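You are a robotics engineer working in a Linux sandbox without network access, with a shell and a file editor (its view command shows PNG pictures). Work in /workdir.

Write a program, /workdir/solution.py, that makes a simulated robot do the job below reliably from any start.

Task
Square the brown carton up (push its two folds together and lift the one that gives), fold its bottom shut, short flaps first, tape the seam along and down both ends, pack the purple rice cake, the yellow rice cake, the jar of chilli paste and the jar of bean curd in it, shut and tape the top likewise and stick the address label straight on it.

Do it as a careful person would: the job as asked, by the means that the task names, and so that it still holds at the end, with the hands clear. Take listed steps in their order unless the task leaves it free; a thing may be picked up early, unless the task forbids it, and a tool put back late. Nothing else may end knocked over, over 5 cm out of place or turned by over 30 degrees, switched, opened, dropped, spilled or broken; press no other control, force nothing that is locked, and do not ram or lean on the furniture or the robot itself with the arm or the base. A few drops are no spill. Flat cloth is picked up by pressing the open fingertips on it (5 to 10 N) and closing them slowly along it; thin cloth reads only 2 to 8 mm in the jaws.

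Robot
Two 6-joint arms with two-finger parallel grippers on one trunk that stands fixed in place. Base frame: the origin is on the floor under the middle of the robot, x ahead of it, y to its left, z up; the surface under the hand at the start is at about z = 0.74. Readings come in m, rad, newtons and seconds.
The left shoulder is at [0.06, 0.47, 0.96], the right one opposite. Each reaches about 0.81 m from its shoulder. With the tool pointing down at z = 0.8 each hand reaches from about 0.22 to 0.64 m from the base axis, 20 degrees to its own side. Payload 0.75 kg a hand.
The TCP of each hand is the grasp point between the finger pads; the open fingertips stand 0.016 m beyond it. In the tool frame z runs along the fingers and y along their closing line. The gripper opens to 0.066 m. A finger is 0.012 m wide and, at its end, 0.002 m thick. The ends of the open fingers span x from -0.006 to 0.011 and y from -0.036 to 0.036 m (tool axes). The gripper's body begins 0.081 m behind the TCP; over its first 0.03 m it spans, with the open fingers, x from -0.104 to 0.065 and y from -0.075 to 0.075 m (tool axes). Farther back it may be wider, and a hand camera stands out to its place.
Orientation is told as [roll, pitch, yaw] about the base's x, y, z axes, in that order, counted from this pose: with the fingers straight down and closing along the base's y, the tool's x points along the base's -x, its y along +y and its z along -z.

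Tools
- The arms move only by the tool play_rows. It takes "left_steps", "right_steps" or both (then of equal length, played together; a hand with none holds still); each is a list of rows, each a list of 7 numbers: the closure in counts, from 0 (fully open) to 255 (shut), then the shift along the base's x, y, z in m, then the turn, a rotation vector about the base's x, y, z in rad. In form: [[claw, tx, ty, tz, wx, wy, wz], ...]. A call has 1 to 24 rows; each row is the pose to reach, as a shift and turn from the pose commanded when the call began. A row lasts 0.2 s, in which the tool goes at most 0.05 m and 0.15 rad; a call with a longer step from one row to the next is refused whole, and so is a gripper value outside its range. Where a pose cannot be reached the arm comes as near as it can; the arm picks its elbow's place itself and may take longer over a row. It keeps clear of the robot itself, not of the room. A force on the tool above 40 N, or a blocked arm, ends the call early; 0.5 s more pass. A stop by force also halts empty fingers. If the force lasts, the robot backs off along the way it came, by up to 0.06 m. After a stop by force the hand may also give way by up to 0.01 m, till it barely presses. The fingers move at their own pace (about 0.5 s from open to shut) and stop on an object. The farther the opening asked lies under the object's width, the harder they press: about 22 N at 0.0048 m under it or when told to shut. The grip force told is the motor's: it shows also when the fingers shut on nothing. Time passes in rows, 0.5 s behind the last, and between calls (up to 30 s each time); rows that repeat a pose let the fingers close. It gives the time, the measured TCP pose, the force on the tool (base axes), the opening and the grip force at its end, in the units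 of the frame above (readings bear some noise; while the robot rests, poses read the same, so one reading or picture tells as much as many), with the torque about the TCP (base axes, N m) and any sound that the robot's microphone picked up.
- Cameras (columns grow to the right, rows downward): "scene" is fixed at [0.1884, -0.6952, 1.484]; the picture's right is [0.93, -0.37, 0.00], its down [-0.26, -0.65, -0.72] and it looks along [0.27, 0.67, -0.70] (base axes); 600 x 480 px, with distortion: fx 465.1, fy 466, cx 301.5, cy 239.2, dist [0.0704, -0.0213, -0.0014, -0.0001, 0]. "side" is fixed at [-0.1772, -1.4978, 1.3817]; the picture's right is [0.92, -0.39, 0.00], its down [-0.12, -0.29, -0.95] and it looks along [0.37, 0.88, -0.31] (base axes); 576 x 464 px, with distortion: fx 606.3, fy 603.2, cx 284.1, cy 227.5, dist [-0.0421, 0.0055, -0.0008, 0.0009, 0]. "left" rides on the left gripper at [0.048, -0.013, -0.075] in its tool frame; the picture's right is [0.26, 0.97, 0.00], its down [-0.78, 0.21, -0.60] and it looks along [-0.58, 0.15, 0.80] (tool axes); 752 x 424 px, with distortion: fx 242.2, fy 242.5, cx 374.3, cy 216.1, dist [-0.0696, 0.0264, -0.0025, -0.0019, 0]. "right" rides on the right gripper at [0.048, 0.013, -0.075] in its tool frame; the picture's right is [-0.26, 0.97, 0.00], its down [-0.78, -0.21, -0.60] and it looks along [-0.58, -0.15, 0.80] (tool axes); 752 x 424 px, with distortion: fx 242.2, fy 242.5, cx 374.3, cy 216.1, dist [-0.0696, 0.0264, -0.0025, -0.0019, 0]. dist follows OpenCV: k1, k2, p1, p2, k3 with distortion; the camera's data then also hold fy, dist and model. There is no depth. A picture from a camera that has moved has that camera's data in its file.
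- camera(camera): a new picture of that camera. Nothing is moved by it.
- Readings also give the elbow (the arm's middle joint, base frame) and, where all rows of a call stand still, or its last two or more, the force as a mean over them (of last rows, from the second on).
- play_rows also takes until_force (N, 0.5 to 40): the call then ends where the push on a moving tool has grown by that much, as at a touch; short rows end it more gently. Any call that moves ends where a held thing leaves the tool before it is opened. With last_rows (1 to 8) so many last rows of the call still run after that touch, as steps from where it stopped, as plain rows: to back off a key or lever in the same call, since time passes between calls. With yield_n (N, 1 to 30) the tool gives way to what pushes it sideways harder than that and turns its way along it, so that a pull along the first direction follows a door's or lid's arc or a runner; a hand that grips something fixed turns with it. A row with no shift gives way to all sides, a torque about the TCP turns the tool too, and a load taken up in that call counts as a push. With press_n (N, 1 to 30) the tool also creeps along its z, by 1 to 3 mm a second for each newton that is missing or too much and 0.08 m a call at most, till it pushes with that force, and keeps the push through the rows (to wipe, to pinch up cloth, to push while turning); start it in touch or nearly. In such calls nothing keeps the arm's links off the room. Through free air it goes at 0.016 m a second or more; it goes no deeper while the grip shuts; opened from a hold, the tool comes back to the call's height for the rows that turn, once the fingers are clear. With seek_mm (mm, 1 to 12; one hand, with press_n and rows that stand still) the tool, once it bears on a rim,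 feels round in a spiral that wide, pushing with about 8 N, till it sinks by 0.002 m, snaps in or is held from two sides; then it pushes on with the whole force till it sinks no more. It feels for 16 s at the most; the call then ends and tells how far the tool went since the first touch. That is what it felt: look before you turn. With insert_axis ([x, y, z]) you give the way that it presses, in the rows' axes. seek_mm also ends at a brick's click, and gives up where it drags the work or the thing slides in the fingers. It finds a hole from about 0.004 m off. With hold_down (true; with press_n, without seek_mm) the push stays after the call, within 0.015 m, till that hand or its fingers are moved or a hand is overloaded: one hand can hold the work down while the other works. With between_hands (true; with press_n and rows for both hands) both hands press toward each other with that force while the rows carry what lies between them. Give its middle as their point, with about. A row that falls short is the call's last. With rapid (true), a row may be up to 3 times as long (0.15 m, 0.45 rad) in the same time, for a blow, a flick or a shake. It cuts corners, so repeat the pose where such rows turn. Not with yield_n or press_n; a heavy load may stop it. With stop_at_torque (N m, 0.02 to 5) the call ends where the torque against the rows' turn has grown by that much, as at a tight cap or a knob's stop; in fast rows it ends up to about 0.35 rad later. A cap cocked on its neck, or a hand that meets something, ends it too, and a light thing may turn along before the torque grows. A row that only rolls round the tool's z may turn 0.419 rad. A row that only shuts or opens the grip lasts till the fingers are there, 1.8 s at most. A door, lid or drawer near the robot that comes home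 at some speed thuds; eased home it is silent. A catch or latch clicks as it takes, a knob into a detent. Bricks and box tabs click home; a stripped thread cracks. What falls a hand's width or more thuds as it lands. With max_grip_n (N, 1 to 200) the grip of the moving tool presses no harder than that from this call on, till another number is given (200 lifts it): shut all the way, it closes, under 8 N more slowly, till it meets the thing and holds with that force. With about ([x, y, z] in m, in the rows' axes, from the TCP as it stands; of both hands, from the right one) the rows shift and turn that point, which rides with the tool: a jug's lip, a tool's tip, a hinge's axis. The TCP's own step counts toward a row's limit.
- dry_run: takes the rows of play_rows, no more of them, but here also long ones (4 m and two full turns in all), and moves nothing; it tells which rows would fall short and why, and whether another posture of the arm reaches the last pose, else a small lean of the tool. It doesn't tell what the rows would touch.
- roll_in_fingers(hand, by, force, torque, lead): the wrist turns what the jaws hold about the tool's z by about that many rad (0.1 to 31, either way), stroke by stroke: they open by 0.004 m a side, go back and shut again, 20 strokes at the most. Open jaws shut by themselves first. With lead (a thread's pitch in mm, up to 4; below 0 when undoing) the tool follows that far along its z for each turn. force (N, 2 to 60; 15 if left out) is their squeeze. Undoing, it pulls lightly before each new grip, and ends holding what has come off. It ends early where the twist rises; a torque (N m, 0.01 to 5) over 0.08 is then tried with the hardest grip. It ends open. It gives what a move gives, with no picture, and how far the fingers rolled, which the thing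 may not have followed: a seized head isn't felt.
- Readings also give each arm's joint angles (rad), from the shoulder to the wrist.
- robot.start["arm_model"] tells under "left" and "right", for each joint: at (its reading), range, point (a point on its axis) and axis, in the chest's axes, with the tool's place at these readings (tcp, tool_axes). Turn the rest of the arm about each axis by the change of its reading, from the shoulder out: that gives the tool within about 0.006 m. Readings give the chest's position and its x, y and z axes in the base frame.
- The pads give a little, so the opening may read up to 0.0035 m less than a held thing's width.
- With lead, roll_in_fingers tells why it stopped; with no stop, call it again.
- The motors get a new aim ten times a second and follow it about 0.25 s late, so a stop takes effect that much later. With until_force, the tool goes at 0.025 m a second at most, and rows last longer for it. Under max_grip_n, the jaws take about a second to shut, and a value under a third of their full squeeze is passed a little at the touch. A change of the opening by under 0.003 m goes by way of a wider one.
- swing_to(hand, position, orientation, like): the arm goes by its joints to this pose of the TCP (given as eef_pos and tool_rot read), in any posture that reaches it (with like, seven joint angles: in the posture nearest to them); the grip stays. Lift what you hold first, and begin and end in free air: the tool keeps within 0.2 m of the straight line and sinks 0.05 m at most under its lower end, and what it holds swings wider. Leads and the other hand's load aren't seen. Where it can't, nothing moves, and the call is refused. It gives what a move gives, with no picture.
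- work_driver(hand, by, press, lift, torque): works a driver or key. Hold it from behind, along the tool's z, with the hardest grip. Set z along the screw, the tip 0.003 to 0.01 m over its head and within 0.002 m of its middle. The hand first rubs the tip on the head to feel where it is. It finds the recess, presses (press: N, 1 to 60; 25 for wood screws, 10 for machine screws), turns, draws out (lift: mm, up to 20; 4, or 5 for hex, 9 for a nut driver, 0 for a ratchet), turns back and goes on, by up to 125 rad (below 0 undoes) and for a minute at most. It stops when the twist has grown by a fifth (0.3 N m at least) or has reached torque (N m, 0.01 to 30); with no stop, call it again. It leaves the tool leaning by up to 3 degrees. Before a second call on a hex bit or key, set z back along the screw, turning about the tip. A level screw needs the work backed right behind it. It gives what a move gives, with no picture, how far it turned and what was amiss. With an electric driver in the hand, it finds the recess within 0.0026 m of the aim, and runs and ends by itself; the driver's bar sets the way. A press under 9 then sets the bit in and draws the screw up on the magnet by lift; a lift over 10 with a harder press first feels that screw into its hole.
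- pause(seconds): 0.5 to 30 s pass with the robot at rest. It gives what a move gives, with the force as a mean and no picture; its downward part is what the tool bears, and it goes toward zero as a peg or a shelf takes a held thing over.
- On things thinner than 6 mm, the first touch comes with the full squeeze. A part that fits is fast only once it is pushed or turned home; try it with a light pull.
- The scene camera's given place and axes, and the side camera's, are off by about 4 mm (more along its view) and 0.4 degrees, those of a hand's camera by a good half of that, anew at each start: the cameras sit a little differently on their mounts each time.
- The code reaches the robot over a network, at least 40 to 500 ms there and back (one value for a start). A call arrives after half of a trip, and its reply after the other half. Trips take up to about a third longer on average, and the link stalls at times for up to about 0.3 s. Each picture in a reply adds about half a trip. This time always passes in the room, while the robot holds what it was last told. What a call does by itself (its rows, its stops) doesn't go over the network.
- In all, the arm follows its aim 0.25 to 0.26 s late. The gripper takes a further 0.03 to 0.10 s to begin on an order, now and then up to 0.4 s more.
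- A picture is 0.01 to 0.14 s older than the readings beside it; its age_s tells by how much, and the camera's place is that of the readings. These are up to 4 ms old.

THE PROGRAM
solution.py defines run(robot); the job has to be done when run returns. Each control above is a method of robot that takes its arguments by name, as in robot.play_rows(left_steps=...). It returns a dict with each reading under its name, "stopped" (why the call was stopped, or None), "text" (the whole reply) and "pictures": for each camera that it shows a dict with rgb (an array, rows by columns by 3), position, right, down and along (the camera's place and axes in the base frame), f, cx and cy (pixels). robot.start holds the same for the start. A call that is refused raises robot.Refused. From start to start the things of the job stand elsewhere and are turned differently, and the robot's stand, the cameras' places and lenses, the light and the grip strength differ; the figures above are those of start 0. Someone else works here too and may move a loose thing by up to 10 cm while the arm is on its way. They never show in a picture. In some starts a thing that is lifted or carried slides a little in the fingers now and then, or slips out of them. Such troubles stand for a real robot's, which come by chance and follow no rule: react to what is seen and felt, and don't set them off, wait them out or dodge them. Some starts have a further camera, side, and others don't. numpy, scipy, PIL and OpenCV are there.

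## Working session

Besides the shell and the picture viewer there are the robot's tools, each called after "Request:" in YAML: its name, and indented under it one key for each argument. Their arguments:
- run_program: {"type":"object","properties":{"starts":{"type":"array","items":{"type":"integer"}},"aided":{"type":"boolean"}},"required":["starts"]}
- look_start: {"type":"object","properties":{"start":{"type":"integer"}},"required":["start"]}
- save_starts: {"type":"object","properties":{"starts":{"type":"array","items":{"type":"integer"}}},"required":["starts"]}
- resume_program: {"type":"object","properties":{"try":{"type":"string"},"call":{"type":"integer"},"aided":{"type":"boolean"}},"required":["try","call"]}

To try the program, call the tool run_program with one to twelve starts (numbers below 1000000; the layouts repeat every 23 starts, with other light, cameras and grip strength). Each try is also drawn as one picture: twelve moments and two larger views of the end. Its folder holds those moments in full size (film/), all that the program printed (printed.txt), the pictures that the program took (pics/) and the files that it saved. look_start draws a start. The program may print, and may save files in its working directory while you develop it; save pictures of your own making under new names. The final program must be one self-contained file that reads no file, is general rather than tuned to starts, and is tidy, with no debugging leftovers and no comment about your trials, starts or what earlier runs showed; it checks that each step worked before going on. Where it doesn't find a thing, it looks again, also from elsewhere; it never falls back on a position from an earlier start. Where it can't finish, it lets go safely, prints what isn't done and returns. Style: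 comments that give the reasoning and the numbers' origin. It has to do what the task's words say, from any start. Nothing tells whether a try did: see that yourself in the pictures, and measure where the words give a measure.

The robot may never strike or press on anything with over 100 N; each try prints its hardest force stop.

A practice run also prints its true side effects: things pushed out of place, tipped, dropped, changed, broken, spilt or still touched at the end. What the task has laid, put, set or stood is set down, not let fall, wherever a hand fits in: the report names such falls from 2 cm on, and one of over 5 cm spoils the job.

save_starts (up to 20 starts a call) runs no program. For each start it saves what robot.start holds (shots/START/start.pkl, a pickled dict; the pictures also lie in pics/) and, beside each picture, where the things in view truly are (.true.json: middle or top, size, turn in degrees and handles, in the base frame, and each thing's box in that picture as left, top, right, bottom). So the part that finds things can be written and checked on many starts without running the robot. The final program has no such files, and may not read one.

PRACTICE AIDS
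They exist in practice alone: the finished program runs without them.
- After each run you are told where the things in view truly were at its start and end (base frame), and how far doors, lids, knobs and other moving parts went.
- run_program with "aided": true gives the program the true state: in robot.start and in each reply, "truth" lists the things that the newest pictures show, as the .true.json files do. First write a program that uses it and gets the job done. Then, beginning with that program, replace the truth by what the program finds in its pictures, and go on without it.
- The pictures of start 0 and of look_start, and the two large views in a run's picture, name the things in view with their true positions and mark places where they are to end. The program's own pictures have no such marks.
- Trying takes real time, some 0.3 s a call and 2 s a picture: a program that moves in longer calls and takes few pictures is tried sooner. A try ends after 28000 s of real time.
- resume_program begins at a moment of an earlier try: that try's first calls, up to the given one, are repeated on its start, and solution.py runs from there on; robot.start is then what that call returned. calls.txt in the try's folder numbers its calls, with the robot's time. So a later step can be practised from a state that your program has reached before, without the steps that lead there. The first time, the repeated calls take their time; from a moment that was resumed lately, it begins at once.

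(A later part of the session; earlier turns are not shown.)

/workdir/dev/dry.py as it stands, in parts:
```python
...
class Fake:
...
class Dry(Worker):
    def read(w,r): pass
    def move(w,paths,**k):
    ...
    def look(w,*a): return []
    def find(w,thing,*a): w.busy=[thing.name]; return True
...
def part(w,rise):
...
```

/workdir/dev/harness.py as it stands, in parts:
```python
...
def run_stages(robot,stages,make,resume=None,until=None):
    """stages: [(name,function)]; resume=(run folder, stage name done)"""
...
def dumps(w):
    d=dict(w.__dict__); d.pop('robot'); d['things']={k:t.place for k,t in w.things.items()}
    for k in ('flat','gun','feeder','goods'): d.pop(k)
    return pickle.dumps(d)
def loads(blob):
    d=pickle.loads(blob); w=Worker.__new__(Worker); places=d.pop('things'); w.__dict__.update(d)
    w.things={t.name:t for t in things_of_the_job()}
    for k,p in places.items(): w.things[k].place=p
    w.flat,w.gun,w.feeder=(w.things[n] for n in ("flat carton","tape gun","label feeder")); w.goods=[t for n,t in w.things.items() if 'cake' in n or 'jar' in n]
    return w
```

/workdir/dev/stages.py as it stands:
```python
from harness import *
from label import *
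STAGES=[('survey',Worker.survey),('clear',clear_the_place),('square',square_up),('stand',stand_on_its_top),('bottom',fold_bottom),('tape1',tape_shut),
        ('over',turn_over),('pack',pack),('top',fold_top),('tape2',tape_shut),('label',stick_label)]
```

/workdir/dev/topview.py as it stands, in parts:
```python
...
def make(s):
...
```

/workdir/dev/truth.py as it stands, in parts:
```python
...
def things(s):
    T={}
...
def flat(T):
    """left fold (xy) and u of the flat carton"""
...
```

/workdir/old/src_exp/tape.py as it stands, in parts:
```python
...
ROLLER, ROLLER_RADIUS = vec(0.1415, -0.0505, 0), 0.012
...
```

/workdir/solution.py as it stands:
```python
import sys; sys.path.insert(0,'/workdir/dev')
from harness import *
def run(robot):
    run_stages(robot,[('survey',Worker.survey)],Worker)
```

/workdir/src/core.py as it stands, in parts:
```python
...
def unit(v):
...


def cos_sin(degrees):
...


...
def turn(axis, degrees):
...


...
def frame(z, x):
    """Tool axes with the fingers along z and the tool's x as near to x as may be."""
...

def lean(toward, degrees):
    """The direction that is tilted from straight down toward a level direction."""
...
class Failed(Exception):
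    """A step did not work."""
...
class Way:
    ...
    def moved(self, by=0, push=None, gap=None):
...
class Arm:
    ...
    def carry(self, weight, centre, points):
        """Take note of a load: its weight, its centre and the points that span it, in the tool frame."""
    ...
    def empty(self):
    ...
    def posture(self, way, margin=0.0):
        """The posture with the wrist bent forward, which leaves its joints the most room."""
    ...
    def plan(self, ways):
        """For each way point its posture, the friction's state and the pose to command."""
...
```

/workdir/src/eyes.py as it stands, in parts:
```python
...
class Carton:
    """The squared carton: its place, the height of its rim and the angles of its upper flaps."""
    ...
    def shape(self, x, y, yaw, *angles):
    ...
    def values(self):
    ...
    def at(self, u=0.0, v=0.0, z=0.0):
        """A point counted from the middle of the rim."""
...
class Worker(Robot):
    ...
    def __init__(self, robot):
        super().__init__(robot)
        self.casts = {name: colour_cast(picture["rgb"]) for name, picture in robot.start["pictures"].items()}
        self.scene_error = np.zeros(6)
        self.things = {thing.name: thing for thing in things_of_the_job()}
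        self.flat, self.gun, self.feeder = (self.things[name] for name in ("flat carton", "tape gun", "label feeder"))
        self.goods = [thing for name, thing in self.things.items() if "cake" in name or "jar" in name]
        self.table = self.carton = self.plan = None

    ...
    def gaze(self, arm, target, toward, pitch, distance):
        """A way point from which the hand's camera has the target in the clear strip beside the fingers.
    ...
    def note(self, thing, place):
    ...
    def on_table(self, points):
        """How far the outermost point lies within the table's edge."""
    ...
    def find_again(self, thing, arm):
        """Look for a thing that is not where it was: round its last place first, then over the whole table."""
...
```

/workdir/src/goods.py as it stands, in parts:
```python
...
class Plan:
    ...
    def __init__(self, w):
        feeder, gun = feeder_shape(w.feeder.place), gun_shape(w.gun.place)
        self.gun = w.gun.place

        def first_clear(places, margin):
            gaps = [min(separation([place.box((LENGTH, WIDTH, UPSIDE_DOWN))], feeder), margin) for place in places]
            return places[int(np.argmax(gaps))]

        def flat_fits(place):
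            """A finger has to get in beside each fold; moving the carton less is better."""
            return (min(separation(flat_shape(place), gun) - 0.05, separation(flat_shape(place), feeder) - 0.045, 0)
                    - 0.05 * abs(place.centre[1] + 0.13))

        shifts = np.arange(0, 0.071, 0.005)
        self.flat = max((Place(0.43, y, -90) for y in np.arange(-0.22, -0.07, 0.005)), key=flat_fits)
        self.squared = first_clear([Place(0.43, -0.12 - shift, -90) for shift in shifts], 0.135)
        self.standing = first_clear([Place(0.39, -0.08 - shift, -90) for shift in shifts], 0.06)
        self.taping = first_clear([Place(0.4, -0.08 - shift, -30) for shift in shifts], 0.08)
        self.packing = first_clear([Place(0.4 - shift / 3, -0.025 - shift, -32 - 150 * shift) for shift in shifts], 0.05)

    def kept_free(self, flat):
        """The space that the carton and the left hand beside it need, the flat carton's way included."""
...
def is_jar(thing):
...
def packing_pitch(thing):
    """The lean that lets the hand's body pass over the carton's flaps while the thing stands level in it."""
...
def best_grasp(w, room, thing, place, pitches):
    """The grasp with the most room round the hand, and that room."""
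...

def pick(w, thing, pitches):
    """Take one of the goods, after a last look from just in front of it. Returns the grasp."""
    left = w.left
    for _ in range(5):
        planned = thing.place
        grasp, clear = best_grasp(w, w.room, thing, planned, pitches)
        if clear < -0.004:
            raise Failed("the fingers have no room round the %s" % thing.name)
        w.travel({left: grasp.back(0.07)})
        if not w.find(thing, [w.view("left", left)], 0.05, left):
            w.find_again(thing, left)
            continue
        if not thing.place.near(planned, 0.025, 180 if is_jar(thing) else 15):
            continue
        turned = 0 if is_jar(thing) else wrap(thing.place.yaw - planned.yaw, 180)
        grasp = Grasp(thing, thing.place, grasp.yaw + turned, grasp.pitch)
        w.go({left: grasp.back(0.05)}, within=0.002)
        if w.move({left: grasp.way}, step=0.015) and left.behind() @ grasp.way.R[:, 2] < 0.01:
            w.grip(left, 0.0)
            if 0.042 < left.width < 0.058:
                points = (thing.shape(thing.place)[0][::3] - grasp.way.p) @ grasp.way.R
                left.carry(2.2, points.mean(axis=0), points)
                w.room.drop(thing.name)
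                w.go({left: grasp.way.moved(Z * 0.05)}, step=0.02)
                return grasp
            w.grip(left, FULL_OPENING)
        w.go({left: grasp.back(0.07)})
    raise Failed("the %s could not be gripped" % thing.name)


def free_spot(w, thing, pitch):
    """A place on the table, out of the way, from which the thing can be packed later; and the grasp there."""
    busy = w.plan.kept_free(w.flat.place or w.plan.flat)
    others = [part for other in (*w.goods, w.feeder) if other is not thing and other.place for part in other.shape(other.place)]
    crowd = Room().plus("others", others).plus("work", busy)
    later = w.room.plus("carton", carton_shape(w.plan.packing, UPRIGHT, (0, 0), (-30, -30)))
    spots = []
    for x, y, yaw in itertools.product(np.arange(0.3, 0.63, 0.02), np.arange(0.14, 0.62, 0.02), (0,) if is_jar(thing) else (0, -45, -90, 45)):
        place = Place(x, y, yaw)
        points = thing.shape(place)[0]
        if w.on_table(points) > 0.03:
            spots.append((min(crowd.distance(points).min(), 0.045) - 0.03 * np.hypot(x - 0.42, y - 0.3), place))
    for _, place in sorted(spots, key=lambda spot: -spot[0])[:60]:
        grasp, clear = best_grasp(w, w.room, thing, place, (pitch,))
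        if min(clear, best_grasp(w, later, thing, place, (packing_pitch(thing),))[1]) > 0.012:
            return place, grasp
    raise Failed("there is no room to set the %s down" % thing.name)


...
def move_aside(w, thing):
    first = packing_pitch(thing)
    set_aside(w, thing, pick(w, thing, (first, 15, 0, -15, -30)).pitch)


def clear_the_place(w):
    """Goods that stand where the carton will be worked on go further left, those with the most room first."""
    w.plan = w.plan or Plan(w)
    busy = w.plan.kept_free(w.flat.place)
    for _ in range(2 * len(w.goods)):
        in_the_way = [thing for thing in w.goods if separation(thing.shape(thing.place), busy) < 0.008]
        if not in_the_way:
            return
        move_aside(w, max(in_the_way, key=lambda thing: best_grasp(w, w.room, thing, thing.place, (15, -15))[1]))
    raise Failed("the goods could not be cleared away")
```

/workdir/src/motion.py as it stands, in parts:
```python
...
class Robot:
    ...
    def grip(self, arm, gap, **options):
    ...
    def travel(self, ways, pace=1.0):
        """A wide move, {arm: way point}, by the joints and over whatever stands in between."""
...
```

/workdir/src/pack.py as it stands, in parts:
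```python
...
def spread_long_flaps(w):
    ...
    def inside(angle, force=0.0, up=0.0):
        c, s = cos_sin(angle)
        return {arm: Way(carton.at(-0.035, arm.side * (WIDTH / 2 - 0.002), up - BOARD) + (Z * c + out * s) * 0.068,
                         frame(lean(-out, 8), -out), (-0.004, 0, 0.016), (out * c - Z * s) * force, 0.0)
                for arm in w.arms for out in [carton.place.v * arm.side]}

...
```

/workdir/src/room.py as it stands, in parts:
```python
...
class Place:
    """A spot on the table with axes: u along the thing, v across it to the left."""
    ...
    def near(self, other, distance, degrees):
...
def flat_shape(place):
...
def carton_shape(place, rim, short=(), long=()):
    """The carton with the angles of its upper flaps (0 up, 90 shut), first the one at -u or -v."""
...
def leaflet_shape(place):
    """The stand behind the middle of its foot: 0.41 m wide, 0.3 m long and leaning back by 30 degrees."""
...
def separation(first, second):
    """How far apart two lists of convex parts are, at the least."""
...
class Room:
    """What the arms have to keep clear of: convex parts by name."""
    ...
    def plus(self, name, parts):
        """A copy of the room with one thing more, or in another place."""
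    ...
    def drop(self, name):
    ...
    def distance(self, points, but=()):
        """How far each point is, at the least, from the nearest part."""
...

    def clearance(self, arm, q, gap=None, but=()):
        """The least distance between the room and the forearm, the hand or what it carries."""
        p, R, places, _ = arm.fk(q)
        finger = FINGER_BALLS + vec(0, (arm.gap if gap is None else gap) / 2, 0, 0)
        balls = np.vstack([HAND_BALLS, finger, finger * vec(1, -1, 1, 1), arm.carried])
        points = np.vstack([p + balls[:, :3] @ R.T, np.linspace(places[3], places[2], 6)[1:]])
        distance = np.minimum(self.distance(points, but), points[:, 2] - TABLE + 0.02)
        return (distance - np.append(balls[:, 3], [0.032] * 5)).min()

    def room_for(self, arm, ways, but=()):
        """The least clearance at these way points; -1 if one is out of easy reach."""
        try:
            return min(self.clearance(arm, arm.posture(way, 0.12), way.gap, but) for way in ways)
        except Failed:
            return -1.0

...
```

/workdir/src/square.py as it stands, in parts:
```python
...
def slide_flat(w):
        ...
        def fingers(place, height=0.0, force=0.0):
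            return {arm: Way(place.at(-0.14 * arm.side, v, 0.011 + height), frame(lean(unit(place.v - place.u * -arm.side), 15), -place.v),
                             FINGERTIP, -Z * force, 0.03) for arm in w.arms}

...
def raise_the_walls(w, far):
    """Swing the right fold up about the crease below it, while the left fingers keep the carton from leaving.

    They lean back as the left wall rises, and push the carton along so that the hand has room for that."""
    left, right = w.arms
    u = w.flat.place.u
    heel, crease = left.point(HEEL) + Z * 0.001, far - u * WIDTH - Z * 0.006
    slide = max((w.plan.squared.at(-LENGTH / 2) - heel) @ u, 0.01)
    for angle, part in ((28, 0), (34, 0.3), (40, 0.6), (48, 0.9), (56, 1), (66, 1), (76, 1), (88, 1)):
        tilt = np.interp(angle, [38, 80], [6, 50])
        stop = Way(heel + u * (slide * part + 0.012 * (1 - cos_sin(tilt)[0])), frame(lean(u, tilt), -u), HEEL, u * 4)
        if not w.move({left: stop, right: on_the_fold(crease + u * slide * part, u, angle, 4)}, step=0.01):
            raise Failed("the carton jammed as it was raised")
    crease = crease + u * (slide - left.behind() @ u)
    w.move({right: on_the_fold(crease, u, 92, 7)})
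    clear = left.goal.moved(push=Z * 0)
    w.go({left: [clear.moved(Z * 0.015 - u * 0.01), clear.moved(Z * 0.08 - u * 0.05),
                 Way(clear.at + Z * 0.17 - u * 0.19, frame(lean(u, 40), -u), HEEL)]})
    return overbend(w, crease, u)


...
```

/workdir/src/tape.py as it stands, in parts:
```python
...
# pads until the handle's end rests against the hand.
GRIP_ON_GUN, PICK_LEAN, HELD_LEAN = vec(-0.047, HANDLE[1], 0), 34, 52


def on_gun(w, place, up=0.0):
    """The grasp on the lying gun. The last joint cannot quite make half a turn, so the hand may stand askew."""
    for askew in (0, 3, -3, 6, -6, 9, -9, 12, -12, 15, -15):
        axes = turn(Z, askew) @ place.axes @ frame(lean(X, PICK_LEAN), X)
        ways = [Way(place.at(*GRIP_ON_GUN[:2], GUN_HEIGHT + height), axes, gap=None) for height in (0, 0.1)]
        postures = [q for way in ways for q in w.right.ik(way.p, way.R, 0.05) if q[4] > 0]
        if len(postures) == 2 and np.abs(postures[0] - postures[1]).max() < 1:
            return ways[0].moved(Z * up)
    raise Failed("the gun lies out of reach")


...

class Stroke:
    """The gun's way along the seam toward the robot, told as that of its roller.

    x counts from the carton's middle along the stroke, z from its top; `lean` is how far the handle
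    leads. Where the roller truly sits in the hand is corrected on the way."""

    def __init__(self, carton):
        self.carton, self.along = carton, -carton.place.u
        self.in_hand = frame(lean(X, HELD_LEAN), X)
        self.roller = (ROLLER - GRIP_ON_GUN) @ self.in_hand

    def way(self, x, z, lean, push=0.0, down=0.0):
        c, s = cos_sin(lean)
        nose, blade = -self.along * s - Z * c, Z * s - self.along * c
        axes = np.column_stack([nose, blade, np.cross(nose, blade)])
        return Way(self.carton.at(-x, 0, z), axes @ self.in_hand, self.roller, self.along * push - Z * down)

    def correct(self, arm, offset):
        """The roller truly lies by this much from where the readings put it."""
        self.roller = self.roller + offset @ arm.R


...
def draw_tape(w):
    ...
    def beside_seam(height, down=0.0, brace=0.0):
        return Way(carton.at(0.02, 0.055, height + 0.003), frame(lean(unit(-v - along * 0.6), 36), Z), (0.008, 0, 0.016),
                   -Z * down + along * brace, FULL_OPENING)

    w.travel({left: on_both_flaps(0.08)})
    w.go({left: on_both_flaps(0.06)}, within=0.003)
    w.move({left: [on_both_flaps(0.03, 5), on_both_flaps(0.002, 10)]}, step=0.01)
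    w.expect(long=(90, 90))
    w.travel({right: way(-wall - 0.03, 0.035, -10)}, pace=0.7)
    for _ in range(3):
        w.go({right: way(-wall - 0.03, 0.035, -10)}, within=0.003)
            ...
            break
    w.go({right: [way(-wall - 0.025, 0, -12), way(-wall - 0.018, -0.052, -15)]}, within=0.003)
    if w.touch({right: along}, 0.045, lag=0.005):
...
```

View /workdir/pics/t.png

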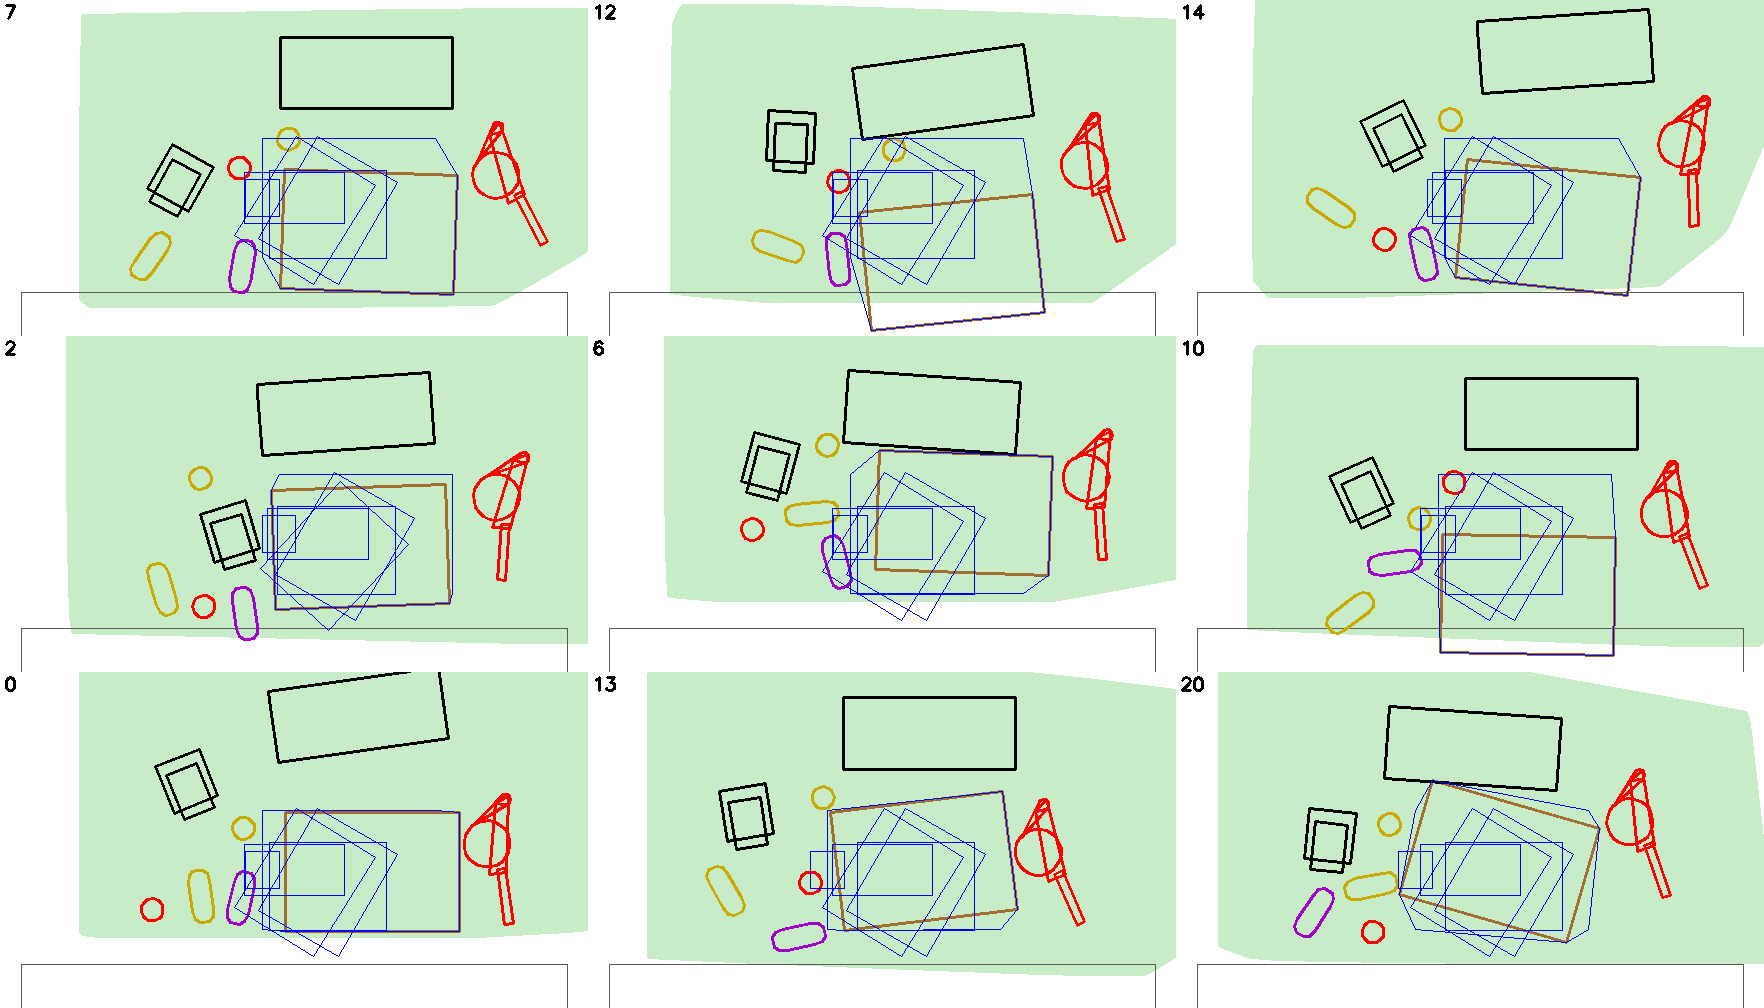

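```bash
cd /workdir; cat > /tmp/t.py <<'E'
import sys; sys.path[:0]=['/workdir/dev','/workdir/src']
from topview import *
from goods import *
for s in (7,12,14):
    w=make(s); thing=w.goods[0]
    for p in (15,0,-15,-30): print(s,p,round(best_grasp(w,w.room,thing,thing.place,(p,))[1],3),end='; ')
    g,_=best_grasp(w,w.room,thing,thing.place,(15,15,0,-15,-30)); print('pitch',g.pitch,g.yaw)
    w.room.drop(thing.name)
    busy = w.plan.kept_free(w.flat.place or w.plan.flat)
    others = [part for other in (*w.goods, w.feeder) if other is not thing and other.place for part in other.shape(other.place)]
    crowd = Room().plus("others", others).plus("work", busy)
    later = w.room.plus("carton", carton_shape(w.plan.packing, UPRIGHT, (0, 0), (-30, -30)))
    out=[]
    for x, y, yaw in itertools.product(np.arange(0.28, 0.68, 0.02), np.arange(0.14, 0.62, 0.02), (0, -30,-60, -90, 30,60)):
        place = Place(x, y, yaw); points = thing.shape(place)[0]
        if w.on_table(points) > 0.02 and crowd.distance(points).min()>0.015:
            out.append((min(best_grasp(w,w.room,thing,place,(g.pitch,))[1],best_grasp(w,later,thing,place,(15,))[1]),crowd.distance(points).min(),x,y,yaw))
    out.sort(reverse=True); print(len(out)); print(np.array(out[:8]).round(3))
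E
python3 /tmp/t.py
cat > /tmp/g.py <<'E'
import sys; sys.path[:0]=['/workdir/dev','/workdir/src']
from dry import *
from tape import *
w=Dry(Fake(16)); r=w.right
ih=frame(lean(X,52),X)
def path(qs):
    out=[]
    for a,b in zip(qs,qs[1:]):
        for q in np.linspace(a,b,6)[1:]:
            p,R,_,_=r.fk(np.radians(q)); G=R@ih.T; nose=p+G@(ROLLER-GRIP_ON_GUN)
            out.append('%.2f/%.2f(%.2f %.2f %.2f)'%(G[2,2],G[2,0],*nose))
    print(' '.join(out))
end=[16,25,55,25,76,-34]
for q in ([0,-8,130,165,25,5],[-16,10,105,71,30,75],[19,0,115,-135,20,-29],[12,-8,130,-169,25,-4],[-25,0,115,85,30,45]):
    print(q); path([q,end]); 
print('old'); path([[0,-8,131,165,38,5],[-5,-12,115,80,50,-70],end])
E
python3 /tmp/g.py
```

```text
7 15 -0.016; 7 0 0.003; 7 -15 0.025; 7 -30 0.026; pitch -15 -9.0
635
[[  0.024   0.155   0.66    0.44  -30.   ]
 [  0.024   0.145   0.64    0.44  -30.   ]
 [  0.024   0.072   0.6     0.42   60.   ]
 [  0.024   0.044   0.5     0.44   30.   ]
 [  0.024   0.021   0.6     0.34  -90.   ]
 [  0.024   0.128   0.64    0.42  -30.   ]
 [  0.024   0.12    0.66    0.4   -30.   ]
 [  0.024   0.118   0.66    0.42  -60.   ]]
12 15 -0.012; 12 0 0.016; 12 -15 0.016; 12 -30 -0.007; pitch 0 6.0
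707
[[  0.024   0.116   0.5     0.44   30.   ]
 [  0.024   0.087   0.6     0.42   60.   ]
 [  0.024   0.083   0.56    0.4   -30.   ]
 [  0.024   0.076   0.34    0.42  -30.   ]
 [  0.024   0.069   0.4     0.4   -60.   ]
 [  0.024   0.067   0.38    0.42   30.   ]
 [  0.024   0.066   0.4     0.42   60.   ]
 [  0.024   0.058   0.42    0.38  -60.   ]]
14 15 -0.0; 14 0 0.015; 14 -15 0.006; 14 -30 -0.001; pitch 0 373.0
588
[[  0.024   0.107   0.64    0.44  -30.   ]
 [  0.024   0.102   0.6     0.42   60.   ]
 [  0.024   0.069   0.56    0.44   60.   ]
 [  0.024   0.062   0.34    0.44   60.   ]
 [  0.024   0.058   0.56    0.4   -30.   ]
 [  0.024   0.05    0.56    0.36  -60.   ]
 [  0.024   0.043   0.32    0.4    30.   ]
 [  0.024   0.039   0.34    0.4    60.   ]]
[0, -8, 130, 165, 25, 5]
0.55/0.51(0.67 -0.25 1.27) 0.16/0.17(0.58 -0.10 1.25) -0.12/-0.34(0.50 -0.04 1.13) -0.14/-0.79(0.48 -0.09 1.00) 0.07/-0.99(0.52 -0.21 0.91)
[-16, 10, 105, 71, 30, 75]
0.78/-0.06(0.73 -0.30 1.05) 0.50/-0.33(0.65 -0.20 1.02) 0.23/-0.64(0.58 -0.16 0.98) 0.07/-0.88(0.53 -0.18 0.93) 0.07/-0.99(0.52 -0.21 0.91)
[19, 0, 115, -135, 20, -29]
0.69/0.35(0.74 -0.53 1.17) 0.52/-0.04(0.70 -0.60 1.08) 0.40/-0.53(0.64 -0.55 0.96) 0.28/-0.89(0.58 -0.40 0.88) 0.07/-0.99(0.52 -0.21 0.91)
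[12, -8, 130, -169, 25, -4]
0.64/0.52(0.70 -0.57 1.22) 0.47/0.15(0.65 -0.67 1.14) 0.40/-0.40(0.61 -0.63 0.99) 0.33/-0.85(0.57 -0.45 0.89) 0.07/-0.99(0.52 -0.21 0.91)
[-25, 0, 115, 85, 30, 45]
0.59/-0.06(0.70 -0.35 1.09) 0.32/-0.36(0.64 -0.24 1.05) 0.11/-0.66(0.57 -0.19 0.99) 0.02/-0.89(0.53 -0.19 0.94) 0.07/-0.99(0.52 -0.21 0.91)
old
0.55/0.57(0.64 -0.32 1.27) 0.23/0.30(0.59 -0.23 1.24) -0.13/-0.08(0.55 -0.18 1.18) -0.41/-0.46(0.52 -0.17 1.09) -0.52/-0.76(0.50 -0.22 1.01) -0.45/-0.82(0.50 -0.20 1.00) -0.34/-0.89(0.49 -0.19 0.98) -0.21/-0.94(0.49 -0.19 0.96) -0.06/-0.98(0.50 -0.20 0.93) 0.07/-0.99(0.52 -0.21 0.91)
```

```bash
cd /workdir; python3 - <<'E'
def sub(p,old,new,n=1):
    s=open(p).read(); assert old in s,(p,old); open(p,'w').write(s.replace(old,new) if n==0 else s.replace(old,new,n))
open('/workdir/dev/ed.py','w').write('''def sub(p,old,new,n=1):
    p='/workdir/src/%s.py'%p if '/' not in p else p
    s=open(p).read(); assert old in s,(p,old); open(p,'w').write(s.replace(old,new) if n==0 else s.replace(old,new,n))
def between(p,a,b,new):
    p='/workdir/src/%s.py'%p if '/' not in p else p
    s=open(p).read(); i=s.index(a); j=s.index(b,i) if b else len(s); open(p,'w').write(s[:i]+new+s[j:])
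''')
E
python3 - <<'E'
import sys; sys.path.insert(0,'/workdir/dev')
from ed import *
sub('room','def clearance(self, arm, q, gap=None, but=()):','def clearance(self, arm, q, gap=None, but=(), loaded=True):')
sub('room','finger * vec(1, -1, 1, 1), arm.carried])','finger * vec(1, -1, 1, 1), arm.carried[:None if loaded else 0]])')
sub('room','"""The least clearance at these way points; -1 if one is out of easy reach."""','"""The empty hand\'s least clearance at these way points; -1 if one is out of easy reach."""')
sub('room','way.gap, but) for way in ways)','way.gap, but, False) for way in ways)')
sub('goods','np.arange(0.3, 0.63, 0.02), np.arange(0.14, 0.62, 0.02), (0,) if is_jar(thing) else (0, -45, -90, 45)','np.arange(0.3, 0.65, 0.02), np.arange(0.14, 0.62, 0.02), (0,) if is_jar(thing) else range(-90, 90, 30)')
sub('goods','key=lambda spot: -spot[0])[:60]:','key=lambda spot: -spot[0])[:300]:')
between('tape','def on_gun','class Stroke','''def way_up_from(w, place):
    """Way points from the grasp on the lying gun upward, 0.02 m apart.

    The hand leans further as it rises, which keeps its wrist bent and the drooping gun level.
    The forearm cannot quite make half a turn, so the hand may have to stand a little askew."""
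    first = np.interp(place.centre[0], [0.43, 0.52], PICK_LEANS)
    for askew in (0, 3, -3, 6, -6, 9, -9, 12, -12, 15, -15):
        ways = [Way(place.at(GRIP_ON_GUN[0] + 4 * up ** 2, GRIP_ON_GUN[1], GUN_HEIGHT + up),
                    turn(Z, askew) @ place.axes @ frame(lean(X, first + 200 * up), X)) for up in np.arange(6) * 0.02]
        try:
            if np.abs(np.diff([w.right.posture(way, 0.13) for way in ways], axis=0)).max() < 0.5:
                return ways
        except Failed:
            continue
    raise Failed("the gun lies out of reach")


def take_gun(w):
    gun, right = w.gun, w.right
    for _ in range(4):
        planned = gun.place
        w.travel({right: w.gaze(right, planned.at(-0.02, 0, 0.04), planned.v, 3, 0.2)})
        if not w.find(gun, w.look(right), 0.15, right):
            w.find_again(gun, right)
        if not gun.place.near(planned, 0.04, 20):
            continue
        ways = way_up_from(w, gun.place)
        w.travel({right: ways[4].moved(gap=0.06)})
        w.go({right: ways[3:1:-1]}, within=0.002)
        if w.move({right: ways[1::-1]}, step=0.015):
            w.grip(right, 0.0, max_grip_n=200)
            if 0.017 < right.width < 0.027:
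                in_hand = frame(lean(X, HELD_LEAN), X)
                points = np.vstack([part[::5] for part in GUN[1:]])
                right.carry(4.5, (vec(0.035, -0.01, 0) - GRIP_ON_GUN) @ in_hand, (points - GRIP_ON_GUN) @ in_hand)
                w.room.drop(gun.name)
                w.go({right: ways[1:]}, step=0.015)
                return
            w.grip(right, 0.06)
        w.go({right: ways[2:]})
    raise Failed("the gun could not be gripped")


def put_gun_back(w):
    """Its drooping nose meets the table first, which turns it level again."""
    right, ways = w.right, way_up_from(w, w.gun.place)
    w.travel({right: ways[-1]}, pace=0.7)
    w.move({right: ways[::-1]}, step=0.01)
    right.empty()
    w.grip(right, 0.06)
    w.note(w.gun, w.gun.place)
    w.go({right: ways[1:5]})


''')
sub('tape','GRIP_ON_GUN, PICK_LEAN, HELD_LEAN = vec(-0.047, HANDLE[1], 0), 34, 52','GRIP_ON_GUN, PICK_LEANS, HELD_LEAN = vec(-0.047, HANDLE[1], 0), (34, 42), 52')
sub('tape','way(-wall - 0.03, 0.035, -10)','way(-wall - 0.025, 0.03, 8)',0)
sub('tape','[way(-wall - 0.025, 0, -12), way(-wall - 0.018, -0.052, -15)]','[way(-wall - 0.022, -0.01, 0), way(-wall - 0.018, -0.052, -15)]')
sub('square','place.at(-0.14 * arm.side, v, 0.011 + height), frame(lean(unit(place.v - place.u * -arm.side), 15), -place.v)','place.at(-0.165 * arm.side, v, 0.011 + height), frame(lean(unit(place.v + place.u * arm.side), 20), -place.v)')
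sub('square','-0.122','-0.119',0)
sub('goods','''            return (min(separation(flat_shape(place), gun) - 0.05, separation(flat_shape(place), feeder) - 0.045, 0)
                    - 0.05 * abs(place.centre[1] + 0.13))''','''            gaps = [separation(flat_shape(place), parts) - margin for parts, margin in neighbours]
            return min(*gaps, 0) - 0.05 * np.linalg.norm(place.centre[:2] - (0.445, -0.13))''')
sub('goods','''        self.gun = w.gun.place
''','''        neighbours = [(gun, 0.055), (feeder, 0.05)] + [(leaflet_shape(w.leaflet.place), 0.015)] * bool(w.leaflet.place)
        self.gun = w.gun.place
''')
sub('goods','max((Place(0.43, y, -90) for y in np.arange(-0.22, -0.07, 0.005)), key=flat_fits)','max((Place(x, y, -90) for x in (0.435, 0.445) for y in np.arange(-0.22, -0.07, 0.005)), key=flat_fits)')
sub('eyes','''self.flat, self.gun, self.feeder = (self.things[name] for name in ("flat carton", "tape gun", "label feeder"))''','''self.flat, self.gun, *_, self.leaflet, self.feeder = self.things.values()''')
sub('/workdir/dev/harness.py',"for k in ('flat','gun','feeder','goods'): d.pop(k)","for k in ('flat','gun','feeder','goods','leaflet'): d.pop(k)")
sub('/workdir/dev/harness.py','''w.flat,w.gun,w.feeder=(w.things[n] for n in ("flat carton","tape gun","label feeder"));''','''w.flat,w.gun,*_,w.leaflet,w.feeder=w.things.values();''')
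E
cat > dev/dryall.sh <<'E'
#!/bin/bash
cd /workdir; (python3 dev/dry.py 0 1 2 3 4 5 6 7 8 9 10 > /tmp/d1.txt 2>&1 &  python3 dev/dry.py 11 12 13 14 15 16 17 18 19 20 21 22 > /tmp/d2.txt 2>&1; wait); cat /tmp/d1.txt /tmp/d2.txt | cut -c1-${1:-420}
E
chmod +x dev/dryall.sh; export OMP_NUM_THREADS=1; time dev/dryall.sh
```

```text
0 t=329 flat -0.13 pack -0.025 >pur FAILED pack Failed('the right hand cannot reach [ 0.334 -0.065  0.994]') ['pack:50', 'pack:17', 'motion:102'] | part_the_layers/r/gun 0
1 t=333 flat -0.09 pack -0.025 >chi FAILED pack Failed('the right hand cannot reach [ 0.334 -0.065  0.994]') ['pack:50', 'pack:17', 'motion:102'] | slide_flat/r/gun 0 part_the_layers/r/gun -3
2 t=47 flat -0.17 pack -0.095 FAILED square Failed('the left hand cannot reach [ 0.445 -0.018  0.756]') ['square:141', 'square:113', 'dry:38'] | part_the_layers/l/feeder -3 square_up/l/feeder -5 raise_the_walls/l/feeder -4
3 t=314 flat -0.10 pack -0.025 FAILED pack Failed('the right hand cannot reach [ 0.334 -0.065  0.994]') ['pack:50', 'pack:17', 'motion:102'] |
4 t=313 flat -0.07 pack -0.025 FAILED pack Failed('the right hand cannot reach [ 0.334 -0.065  0.994]') ['pack:50', 'pack:17', 'motion:102'] | part_the_layers/r/gun -2
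5 t=346 flat -0.13 pack -0.025 >pur >chi route put_gun_back r 16 FAILED pack Failed('the right hand cannot reach [ 0.334 -0.065  0.994]') ['pack:50', 'pack:17', 'motion:102'] |
6 t=354 flat -0.13 pack -0.025 >pur >yel FAILED pack Failed('the right hand cannot reach [ 0.334 -0.065  0.994]') ['pack:50', 'pack:17', 'motion:102'] |
7 t=44 flat -0.13 pack -0.025 >pur >chi >bea FAILED clear Failed('the fingers have no room round the jar of bean curd') ['goods:153', 'dry:63', 'goods:142'] |
8 t=330 flat -0.13 pack -0.025 >pur FAILED pack Failed('the right hand cannot reach [ 0.334 -0.065  0.994]') ['pack:50', 'pack:17', 'motion:102'] |
9 t=354 flat -0.13 pack -0.025 >chi >pur FAILED pack Failed('the right hand cannot reach [ 0.334 -0.065  0.994]') ['pack:50', 'pack:17', 'motion:102'] | part_the_layers/r/gun -4
10 t=373 flat -0.13 pack -0.025 >pur >bea >chi FAILED pack Failed('the right hand cannot reach [ 0.334 -0.065  0.994]') ['pack:50', 'pack:17', 'motion:102'] | part_the_layers/r/gun 0
11 t=302 flat -0.07 pack -0.025 FAILED pack Failed('the right hand cannot reach [ 0.334 -0.065  0.994]') ['pack:50', 'pack:17', 'motion:102'] |
12 t=35 flat -0.18 pack -0.025 >pur >chi >bea FAILED clear Failed('the fingers have no room round the jar of bean curd') ['goods:153', 'dry:63', 'goods:142'] |
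13 t=347 flat -0.07 pack -0.025 >chi >bea FAILED pack Failed('the right hand cannot reach [ 0.334 -0.065  0.994]') ['pack:50', 'pack:17', 'motion:102'] | slide_flat/r/gun 0 part_the_layers/r/gun -11
14 t=16 flat -0.15 pack -0.025 >pur >bea FAILED clear Failed('the fingers have no room round the jar of bean curd') ['goods:153', 'dry:63', 'goods:142'] |
15 t=325 flat -0.12 pack -0.025 >pur FAILED pack Failed('the right hand cannot reach [ 0.334 -0.065  0.994]') ['pack:50', 'pack:17', 'motion:102'] |
16 t=314 flat -0.09 pack -0.025 FAILED pack Failed('the right hand cannot reach [ 0.334 -0.065  0.994]') ['pack:50', 'pack:17', 'motion:102'] | part_the_layers/r/gun -3
17 t=345 flat -0.07 pack -0.025 >bea >pur FAILED pack Failed('the right hand cannot reach [ 0.334 -0.065  0.994]') ['pack:50', 'pack:17', 'motion:102'] | slide_flat/r/gun 0 part_the_layers/r/gun -5
18 t=326 flat -0.13 pack -0.025 >pur FAILED pack Failed('the right hand cannot reach [ 0.334 -0.065  0.994]') ['pack:50', 'pack:17', 'motion:102'] |
19 t=330 flat -0.13 pack -0.025 >pur FAILED pack Failed('the right hand cannot reach [ 0.334 -0.065  0.994]') ['pack:50', 'pack:17', 'motion:102'] | slide_flat/r/gun 0 part_the_layers/r/gun -5
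20 t=333 flat -0.07 pack -0.025 >yel route put_gun_back r 28 FAILED pack Failed('the right hand cannot reach [ 0.334 -0.065  0.994]') ['pack:50', 'pack:17', 'motion:102'] |
21 t=330 flat -0.13 pack -0.025 >chi FAILED pack Failed('the right hand cannot reach [ 0.334 -0.065  0.994]') ['pack:50', 'pack:17', 'motion:102'] | part_the_layers/r/gun -3
22 t=326 flat -0.13 pack -0.025 >pur FAILED pack Failed('the right hand cannot reach [ 0.334 -0.065  0.994]') ['pack:50', 'pack:17', 'motion:102'] | part_the_layers/r/gun 0
real	1m33.603s
user	2m21.692s
sys	0m1.102s
```

```bash
cd /workdir; cat > /tmp/t.py <<'E'
import sys; sys.path[:0]=['/workdir/dev','/workdir/src']
from dry import *
w=Dry(Fake(16))
for pl in (Place(0.4,-0.025,-32),Place(0.38,-0.095,-42)):
  carton=Carton(pl,UPRIGHT)
  for nm,fr in (('as is',lambda out:frame(lean(-out, 8), -out)),('lean u',lambda out:frame(lean(unit(-out+pl.u), 14), -out)),('flip',lambda out:frame(lean(-out, 8), out))):
   for arm in w.arms:
    o=[]
    for angle,up in ((-10,0.06),(-10,0),(20,0),(60,0),(30,0.05)):
        c, s = cos_sin(angle); out=pl.v*arm.side
        way=Way(carton.at(-0.035, arm.side * (WIDTH / 2 - 0.002), up - BOARD) + (Z * c + out * s) * 0.068, fr(out), (-0.004, 0, 0.016))
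        o+=[np.degrees(q[2:]).round().astype(int) for q in arm.ik(way.p,way.R) if q[4]>0] or ['-']
    print(nm,arm.name,*o)
E
python3 /tmp/t.py; grep -n "spread" -B2 -A14 runs/056*/solution.py | head -60
```

```text
as is left [ 43   8  95 106] [ 55   8  84 105] [ 59   8  82 101] [66  8 77 96] [ 53   8  90 101]
as is right - - - - -
lean u left [ 62   7  77 104] [ 71   7  66 103] [74  8 65 98] [79 10 60 93] [69  8 73 98]
lean u right - [  85  -11   64 -174] [  95  -12   60 -173] [ 107  -13   52 -171] [  93  -11   67 -175]
flip left [ 44   8  95 -75] [ 56   8  83 -76] [ 60   8  82 -80] [ 66   8  76 -85] [ 54   8  89 -80]
flip right [77  0 76 -2] [85  0 65 -2] [95  0 61 -3] [107   0  53  -3] [93  0 68 -3]
as is left - - - [29  8 94 94] -
as is right [  92   -1   71 -173] [ 100   -1   61 -173] [ 108   -1   58 -172] [ 119   -2   50 -171] [ 105   -1   66 -172]
lean u left [ 29   8  92 101] [46  8 78 99] [50  9 76 95] [55 10 71 90] [41  9 85 95]
lean u right [  93  -12   71 -165] [ 100  -13   61 -163] [ 109  -14   58 -161] [ 119  -16   51 -157] [ 106  -13   66 -162]
flip left - - - [ 30   8  93 -87] -
flip right [94 -1 71  7] [102  -1  60   8] [110  -1  57   8] [121  -2  50  10] [107  -1  65   8]
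38-    b.move({a:[sp(a,k,2) for k in (0,20,40,60)] for a in b.arms},step=0.01,hold=10); rep('out')
39-    b.go({a:[sp(a,30,0,0.02),sp(a,30,0,0.05)] for a in b.arms}); room.put('carton',carton_shape(P,UPRIGHT,(0,0),(-35,-35)))
40:    b.travel({Rr:Way(vec(0.3,-0.4,1.03),DOWN)}); rep('spread')
41-    P=carton(b); u,v=P.u,P.v
42-    for name,side in (('jar of chilli paste',-1),('jar of bean curd',1),('yellow rice cake',-1),('purple rice cake',1)):
43-        jar='jar' in name; room.put('carton',carton_shape(P,UPRIGHT,(0,0),(-35,-35))); pick(name)
44-        if jar: R=turn(Z,side*20)@frame(lean(u,30),-u); end=P.at(0.068,side*0.031,0.007+0.041+0.003)
45-        else: R=turn(u,side*13)@frame(lean(u,15),-u); end=P.at(-0.03,side*0.029,0.007+0.022+0.006)
46-        high=Way(P.at(-0.02,0,0.245),frame(lean(u,30 if jar else 22),-u))
47-        b.travel({L:high}); b.look('left')
48-        b.go({L:Way(end-u*0.025*jar+Z*0.12,R)},within=0.003); b.look('left')
49-        b.move({L:[Way(end-u*0.01*jar+Z*0.04,R),Way(end,R)]+([] if jar else [Way(end+u*0.03,R)])},step=0.01); rep('down'); b.look('left')
50-        free(); b.grip(L,0.062)
51-        b.move({L:[Way(L.goal.at-u*0.01+Z*0.04,R),Way(end-u*0.025*jar+Z*0.12,R),high]},step=0.02); b.look('left'); print([(k[:9],P.local(vec(*t['centre'])),t.get('tilt')) for k,t in b.truth.items() if k==name])
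52-        b.look('side'); P=carton(b); u,v=P.u,P.v
53-    b.travel({L:Way(vec(0.33,0.25,1.03),DOWN,gap=0.066)}); b.look('scene'); print([(k[:9],P.local(vec(*t['centre'])),t.get('tilt')) for k,t in b.truth.items() if 'jar' in k or 'cake' in k]); rep('packed')
54-    b.mark('packed',P=P)
```

```bash
cd /workdir; python3 - <<'E'
import sys; sys.path.insert(0,'/workdir/dev')
from ed import *
sub('pack','carton.at(-0.035, arm.side','carton.at(-0.05, arm.side')
sub('pack','frame(lean(-out, 8), -out), (-0.004, 0, 0.016)','frame(lean(-out, 8), turn(Z, twist) @ -out), (-0.004, 0, 0.016)')
sub('pack','for arm in w.arms for out in [carton.place.v * arm.side]}','for arm, twist in zip(w.arms, (0, -30)) for out in [carton.place.v * arm.side]}')
sub('goods','(first, 15, 0, -15, -30)','(first, 15, 0, -15, -30, 45)')
sub('goods','for shift in shifts], 0.05)','for shift in shifts], 0.035)')
sub('goods','Place(0.4, -0.08 - shift, -30) for shift in shifts], 0.08)','Place(0.39 - shift / 2, -0.07 - shift, -30 - 100 * shift) for shift in shifts], 0.05)')
sub('square','''        tilt = np.interp(angle, [38, 80], [6, 50])
''','''        tilt = max(np.interp(angle, [38, 80], [6, 50]), 6 + 150 * max(0.01 - heel[1] + slide * part, 0))
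''')
E
export OMP_NUM_THREADS=1; time dev/dryall.sh
```

```text
0 t=720 flat -0.13 pack -0.025 >pur | part_the_layers/r/gun 0 take_label/l/feeder -4
1 t=758 flat -0.09 pack -0.025 >chi >pur >bea | slide_flat/r/gun 0 part_the_layers/r/gun -3 take_label/l/feeder -4
2 t=49 flat -0.17 pack -0.080 FAILED square Failed('the left hand cannot reach [ 0.445 -0.037  0.757]') ['square:141', 'square:113', 'dry:38'] | part_the_layers/l/feeder -3 square_up/l/feeder -5 raise_the_walls/l/feeder -4
3 t=759 flat -0.10 pack -0.025 >pur >chi >bea | take_label/l/feeder -4
4 t=705 flat -0.07 pack -0.025 >yel | part_the_layers/r/gun -2 take_label/l/feeder -4
5 t=744 flat -0.13 pack -0.025 >pur >chi >bea | take_label/l/feeder -4
6 t=761 flat -0.13 pack -0.025 >pur >yel >bea | take_label/l/feeder -4
7 t=787 flat -0.13 pack -0.025 >pur >chi >bea >yel | take_label/l/feeder -4
8 t=722 flat -0.13 pack -0.025 >pur >bea | take_label/l/feeder -4
9 t=744 flat -0.13 pack -0.025 >chi >pur | part_the_layers/r/gun -4 take_label/l/feeder -4
10 t=422 flat -0.13 pack -0.025 >pur >bea >chi >yel FAILED pack Failed('the fingers have no room round the yellow rice cake') ['pack:56', 'dry:63', 'goods:142'] | part_the_layers/r/gun 0
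11 t=683 flat -0.07 pack -0.025 >yel | take_label/l/feeder -4
12 t=760 flat -0.18 pack -0.025 >pur >chi >bea | stand_on_its_top/l/slab -2 stand_on_its_top/r/slab -2 take_label/l/feeder -4
13 t=369 flat -0.07 pack -0.025 >chi >bea >pur FAILED pack Failed('the fingers have no room round the purple rice cake') ['pack:56', 'dry:63', 'goods:142'] | slide_flat/r/gun 0 part_the_layers/r/gun -11
14 t=741 flat -0.15 pack -0.025 >pur >bea | pick/l/feeder -2 take_label/l/feeder -4
15 t=420 flat -0.12 pack -0.025 >pur >bea FAILED pack Failed('the fingers have no room round the jar of bean curd') ['pack:56', 'dry:63', 'goods:142'] |
16 t=733 flat -0.09 pack -0.025 >pur | part_the_layers/r/gun -3 take_label/l/feeder -4
17 t=721 flat -0.07 pack -0.025 >bea >pur | slide_flat/r/gun 0 part_the_layers/r/gun -5 take_label/l/feeder -4
18 t=728 flat -0.13 pack -0.025 >pur >bea | take_label/l/feeder -4
19 t=738 flat -0.13 pack -0.025 >pur >yel | slide_flat/r/gun 0 part_the_layers/r/gun -5 take_label/l/feeder -4
20 t=724 flat -0.07 pack -0.025 >yel route put_gun_back r 27 >pur | take_label/l/feeder -4
21 t=730 flat -0.13 pack -0.025 >chi | part_the_layers/r/gun -3 take_label/l/feeder -4
22 t=736 flat -0.13 pack -0.025 >pur >bea | part_the_layers/r/gun 0 take_label/l/feeder -4
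real	3m36.482s
user	5m32.532s
sys	0m1.429s
```

```bash
cd /workdir; python3 - <<'E'
import sys; sys.path.insert(0,'/workdir/dev')
from ed import *
sub('square','6 + 150 * max(0.01 - heel[1] + slide * part, 0))','6 + 280 * max(0.015 - heel[1] + slide * part, 0))')
sub('goods','''def pick(w, thing, pitches):''','''def room_when_packed(w, thing, place):
    """The room round the hand that takes the thing from this place when the carton stands open."""
    room = w.room.plus("carton", carton_shape(w.plan.packing, UPRIGHT, (0, 0), (-30, -30)))
    for gone in (w.flat, *w.goods[:w.goods.index(thing)]):
        room.drop(gone.name)
    return best_grasp(w, room, thing, place, (packing_pitch(thing),))[1]


def pick(w, thing, pitches):''')
sub('goods','''    later = w.room.plus("carton", carton_shape(w.plan.packing, UPRIGHT, (0, 0), (-30, -30)))
''','')
sub('goods','if min(clear, best_grasp(w, later, thing, place, (packing_pitch(thing),))[1]) > 0.012:','if clear > 0.012 and room_when_packed(w, thing, place) > 0.018:')
sub('goods','if separation(thing.shape(thing.place), busy) < 0.008]','if separation(thing.shape(thing.place), busy) < 0.008\n                      or room_when_packed(w, thing, thing.place) < 0.008]')
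sub('goods','"""Goods that stand where the carton will be worked on go further left, those with the most room first."""','"""Goods that would be in the carton\'s way, or out of reach beside it, go further left; the freest first."""')
E
export OMP_NUM_THREADS=1; time dev/dryall.sh | sed 's/take_label.l.feeder -4//'
```

```text
0 t=720 flat -0.13 pack -0.025 >pur | part_the_layers/r/gun 0 
1 t=771 flat -0.09 pack -0.025 >pur >chi >bea | slide_flat/r/gun 0 part_the_layers/r/gun -3 
2 t=350 flat -0.17 pack -0.080 >yel >pur FAILED pack Failed('the left hand cannot reach [0.388 0.005 0.994]') ['pack:50', 'pack:17', 'motion:102'] | pick/l/slab -1 part_the_layers/l/feeder -3 square_up/l/feeder -5 raise_the_walls/l/feeder -4 turn_over/r/slab -3
3 t=757 flat -0.10 pack -0.025 >pur >chi >bea | 
4 t=732 flat -0.07 pack -0.025 >chi >yel | part_the_layers/r/gun -2 
5 t=744 flat -0.13 pack -0.025 >pur >chi >bea | 
6 t=759 flat -0.13 pack -0.025 >pur >yel >bea | 
7 t=785 flat -0.13 pack -0.025 >pur >chi >yel >bea | 
8 t=752 flat -0.13 pack -0.025 >pur >chi >bea | 
9 t=744 flat -0.13 pack -0.025 >chi >pur | part_the_layers/r/gun -4 
10 t=785 flat -0.13 pack -0.025 >pur >bea >yel >chi | part_the_layers/r/gun 0 
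11 t=700 flat -0.07 pack -0.025 >yel >chi | 
12 t=760 flat -0.18 pack -0.025 >pur >chi >bea | stand_on_its_top/l/slab -2 stand_on_its_top/r/slab -2 
13 t=756 flat -0.07 pack -0.025 >chi >bea >pur | pick/l/slab 0 slide_flat/r/gun 0 part_the_layers/r/gun -11 
14 t=741 flat -0.15 pack -0.025 >pur >bea | pick/l/feeder -2 
15 t=726 flat -0.12 pack -0.025 >pur >bea | pick/l/feeder -1 
16 t=715 flat -0.09 pack -0.025 >pur | part_the_layers/r/gun -3 
17 t=721 flat -0.07 pack -0.025 >bea >pur | slide_flat/r/gun 0 part_the_layers/r/gun -5 
18 t=727 flat -0.13 pack -0.025 >pur >bea | 
19 t=752 flat -0.13 pack -0.025 >pur >yel >bea | slide_flat/r/gun 0 part_the_layers/r/gun -5 
20 t=723 flat -0.07 pack -0.025 >yel >pur route put_gun_back r 27 | 
21 t=740 flat -0.13 pack -0.025 >pur >chi | part_the_layers/r/gun -3 
22 t=739 flat -0.13 pack -0.025 >pur >bea | part_the_layers/r/gun 0 
real	2m58.974s
user	5m18.066s
sys	0m1.227s
```

```bash
cd /workdir; cat > solution.py <<'E'
import sys; sys.path.insert(0,'/workdir/dev')
from stages import *
def run(robot):
    run_stages(robot,STAGES,Worker)
E
```

```text
(no output)
```

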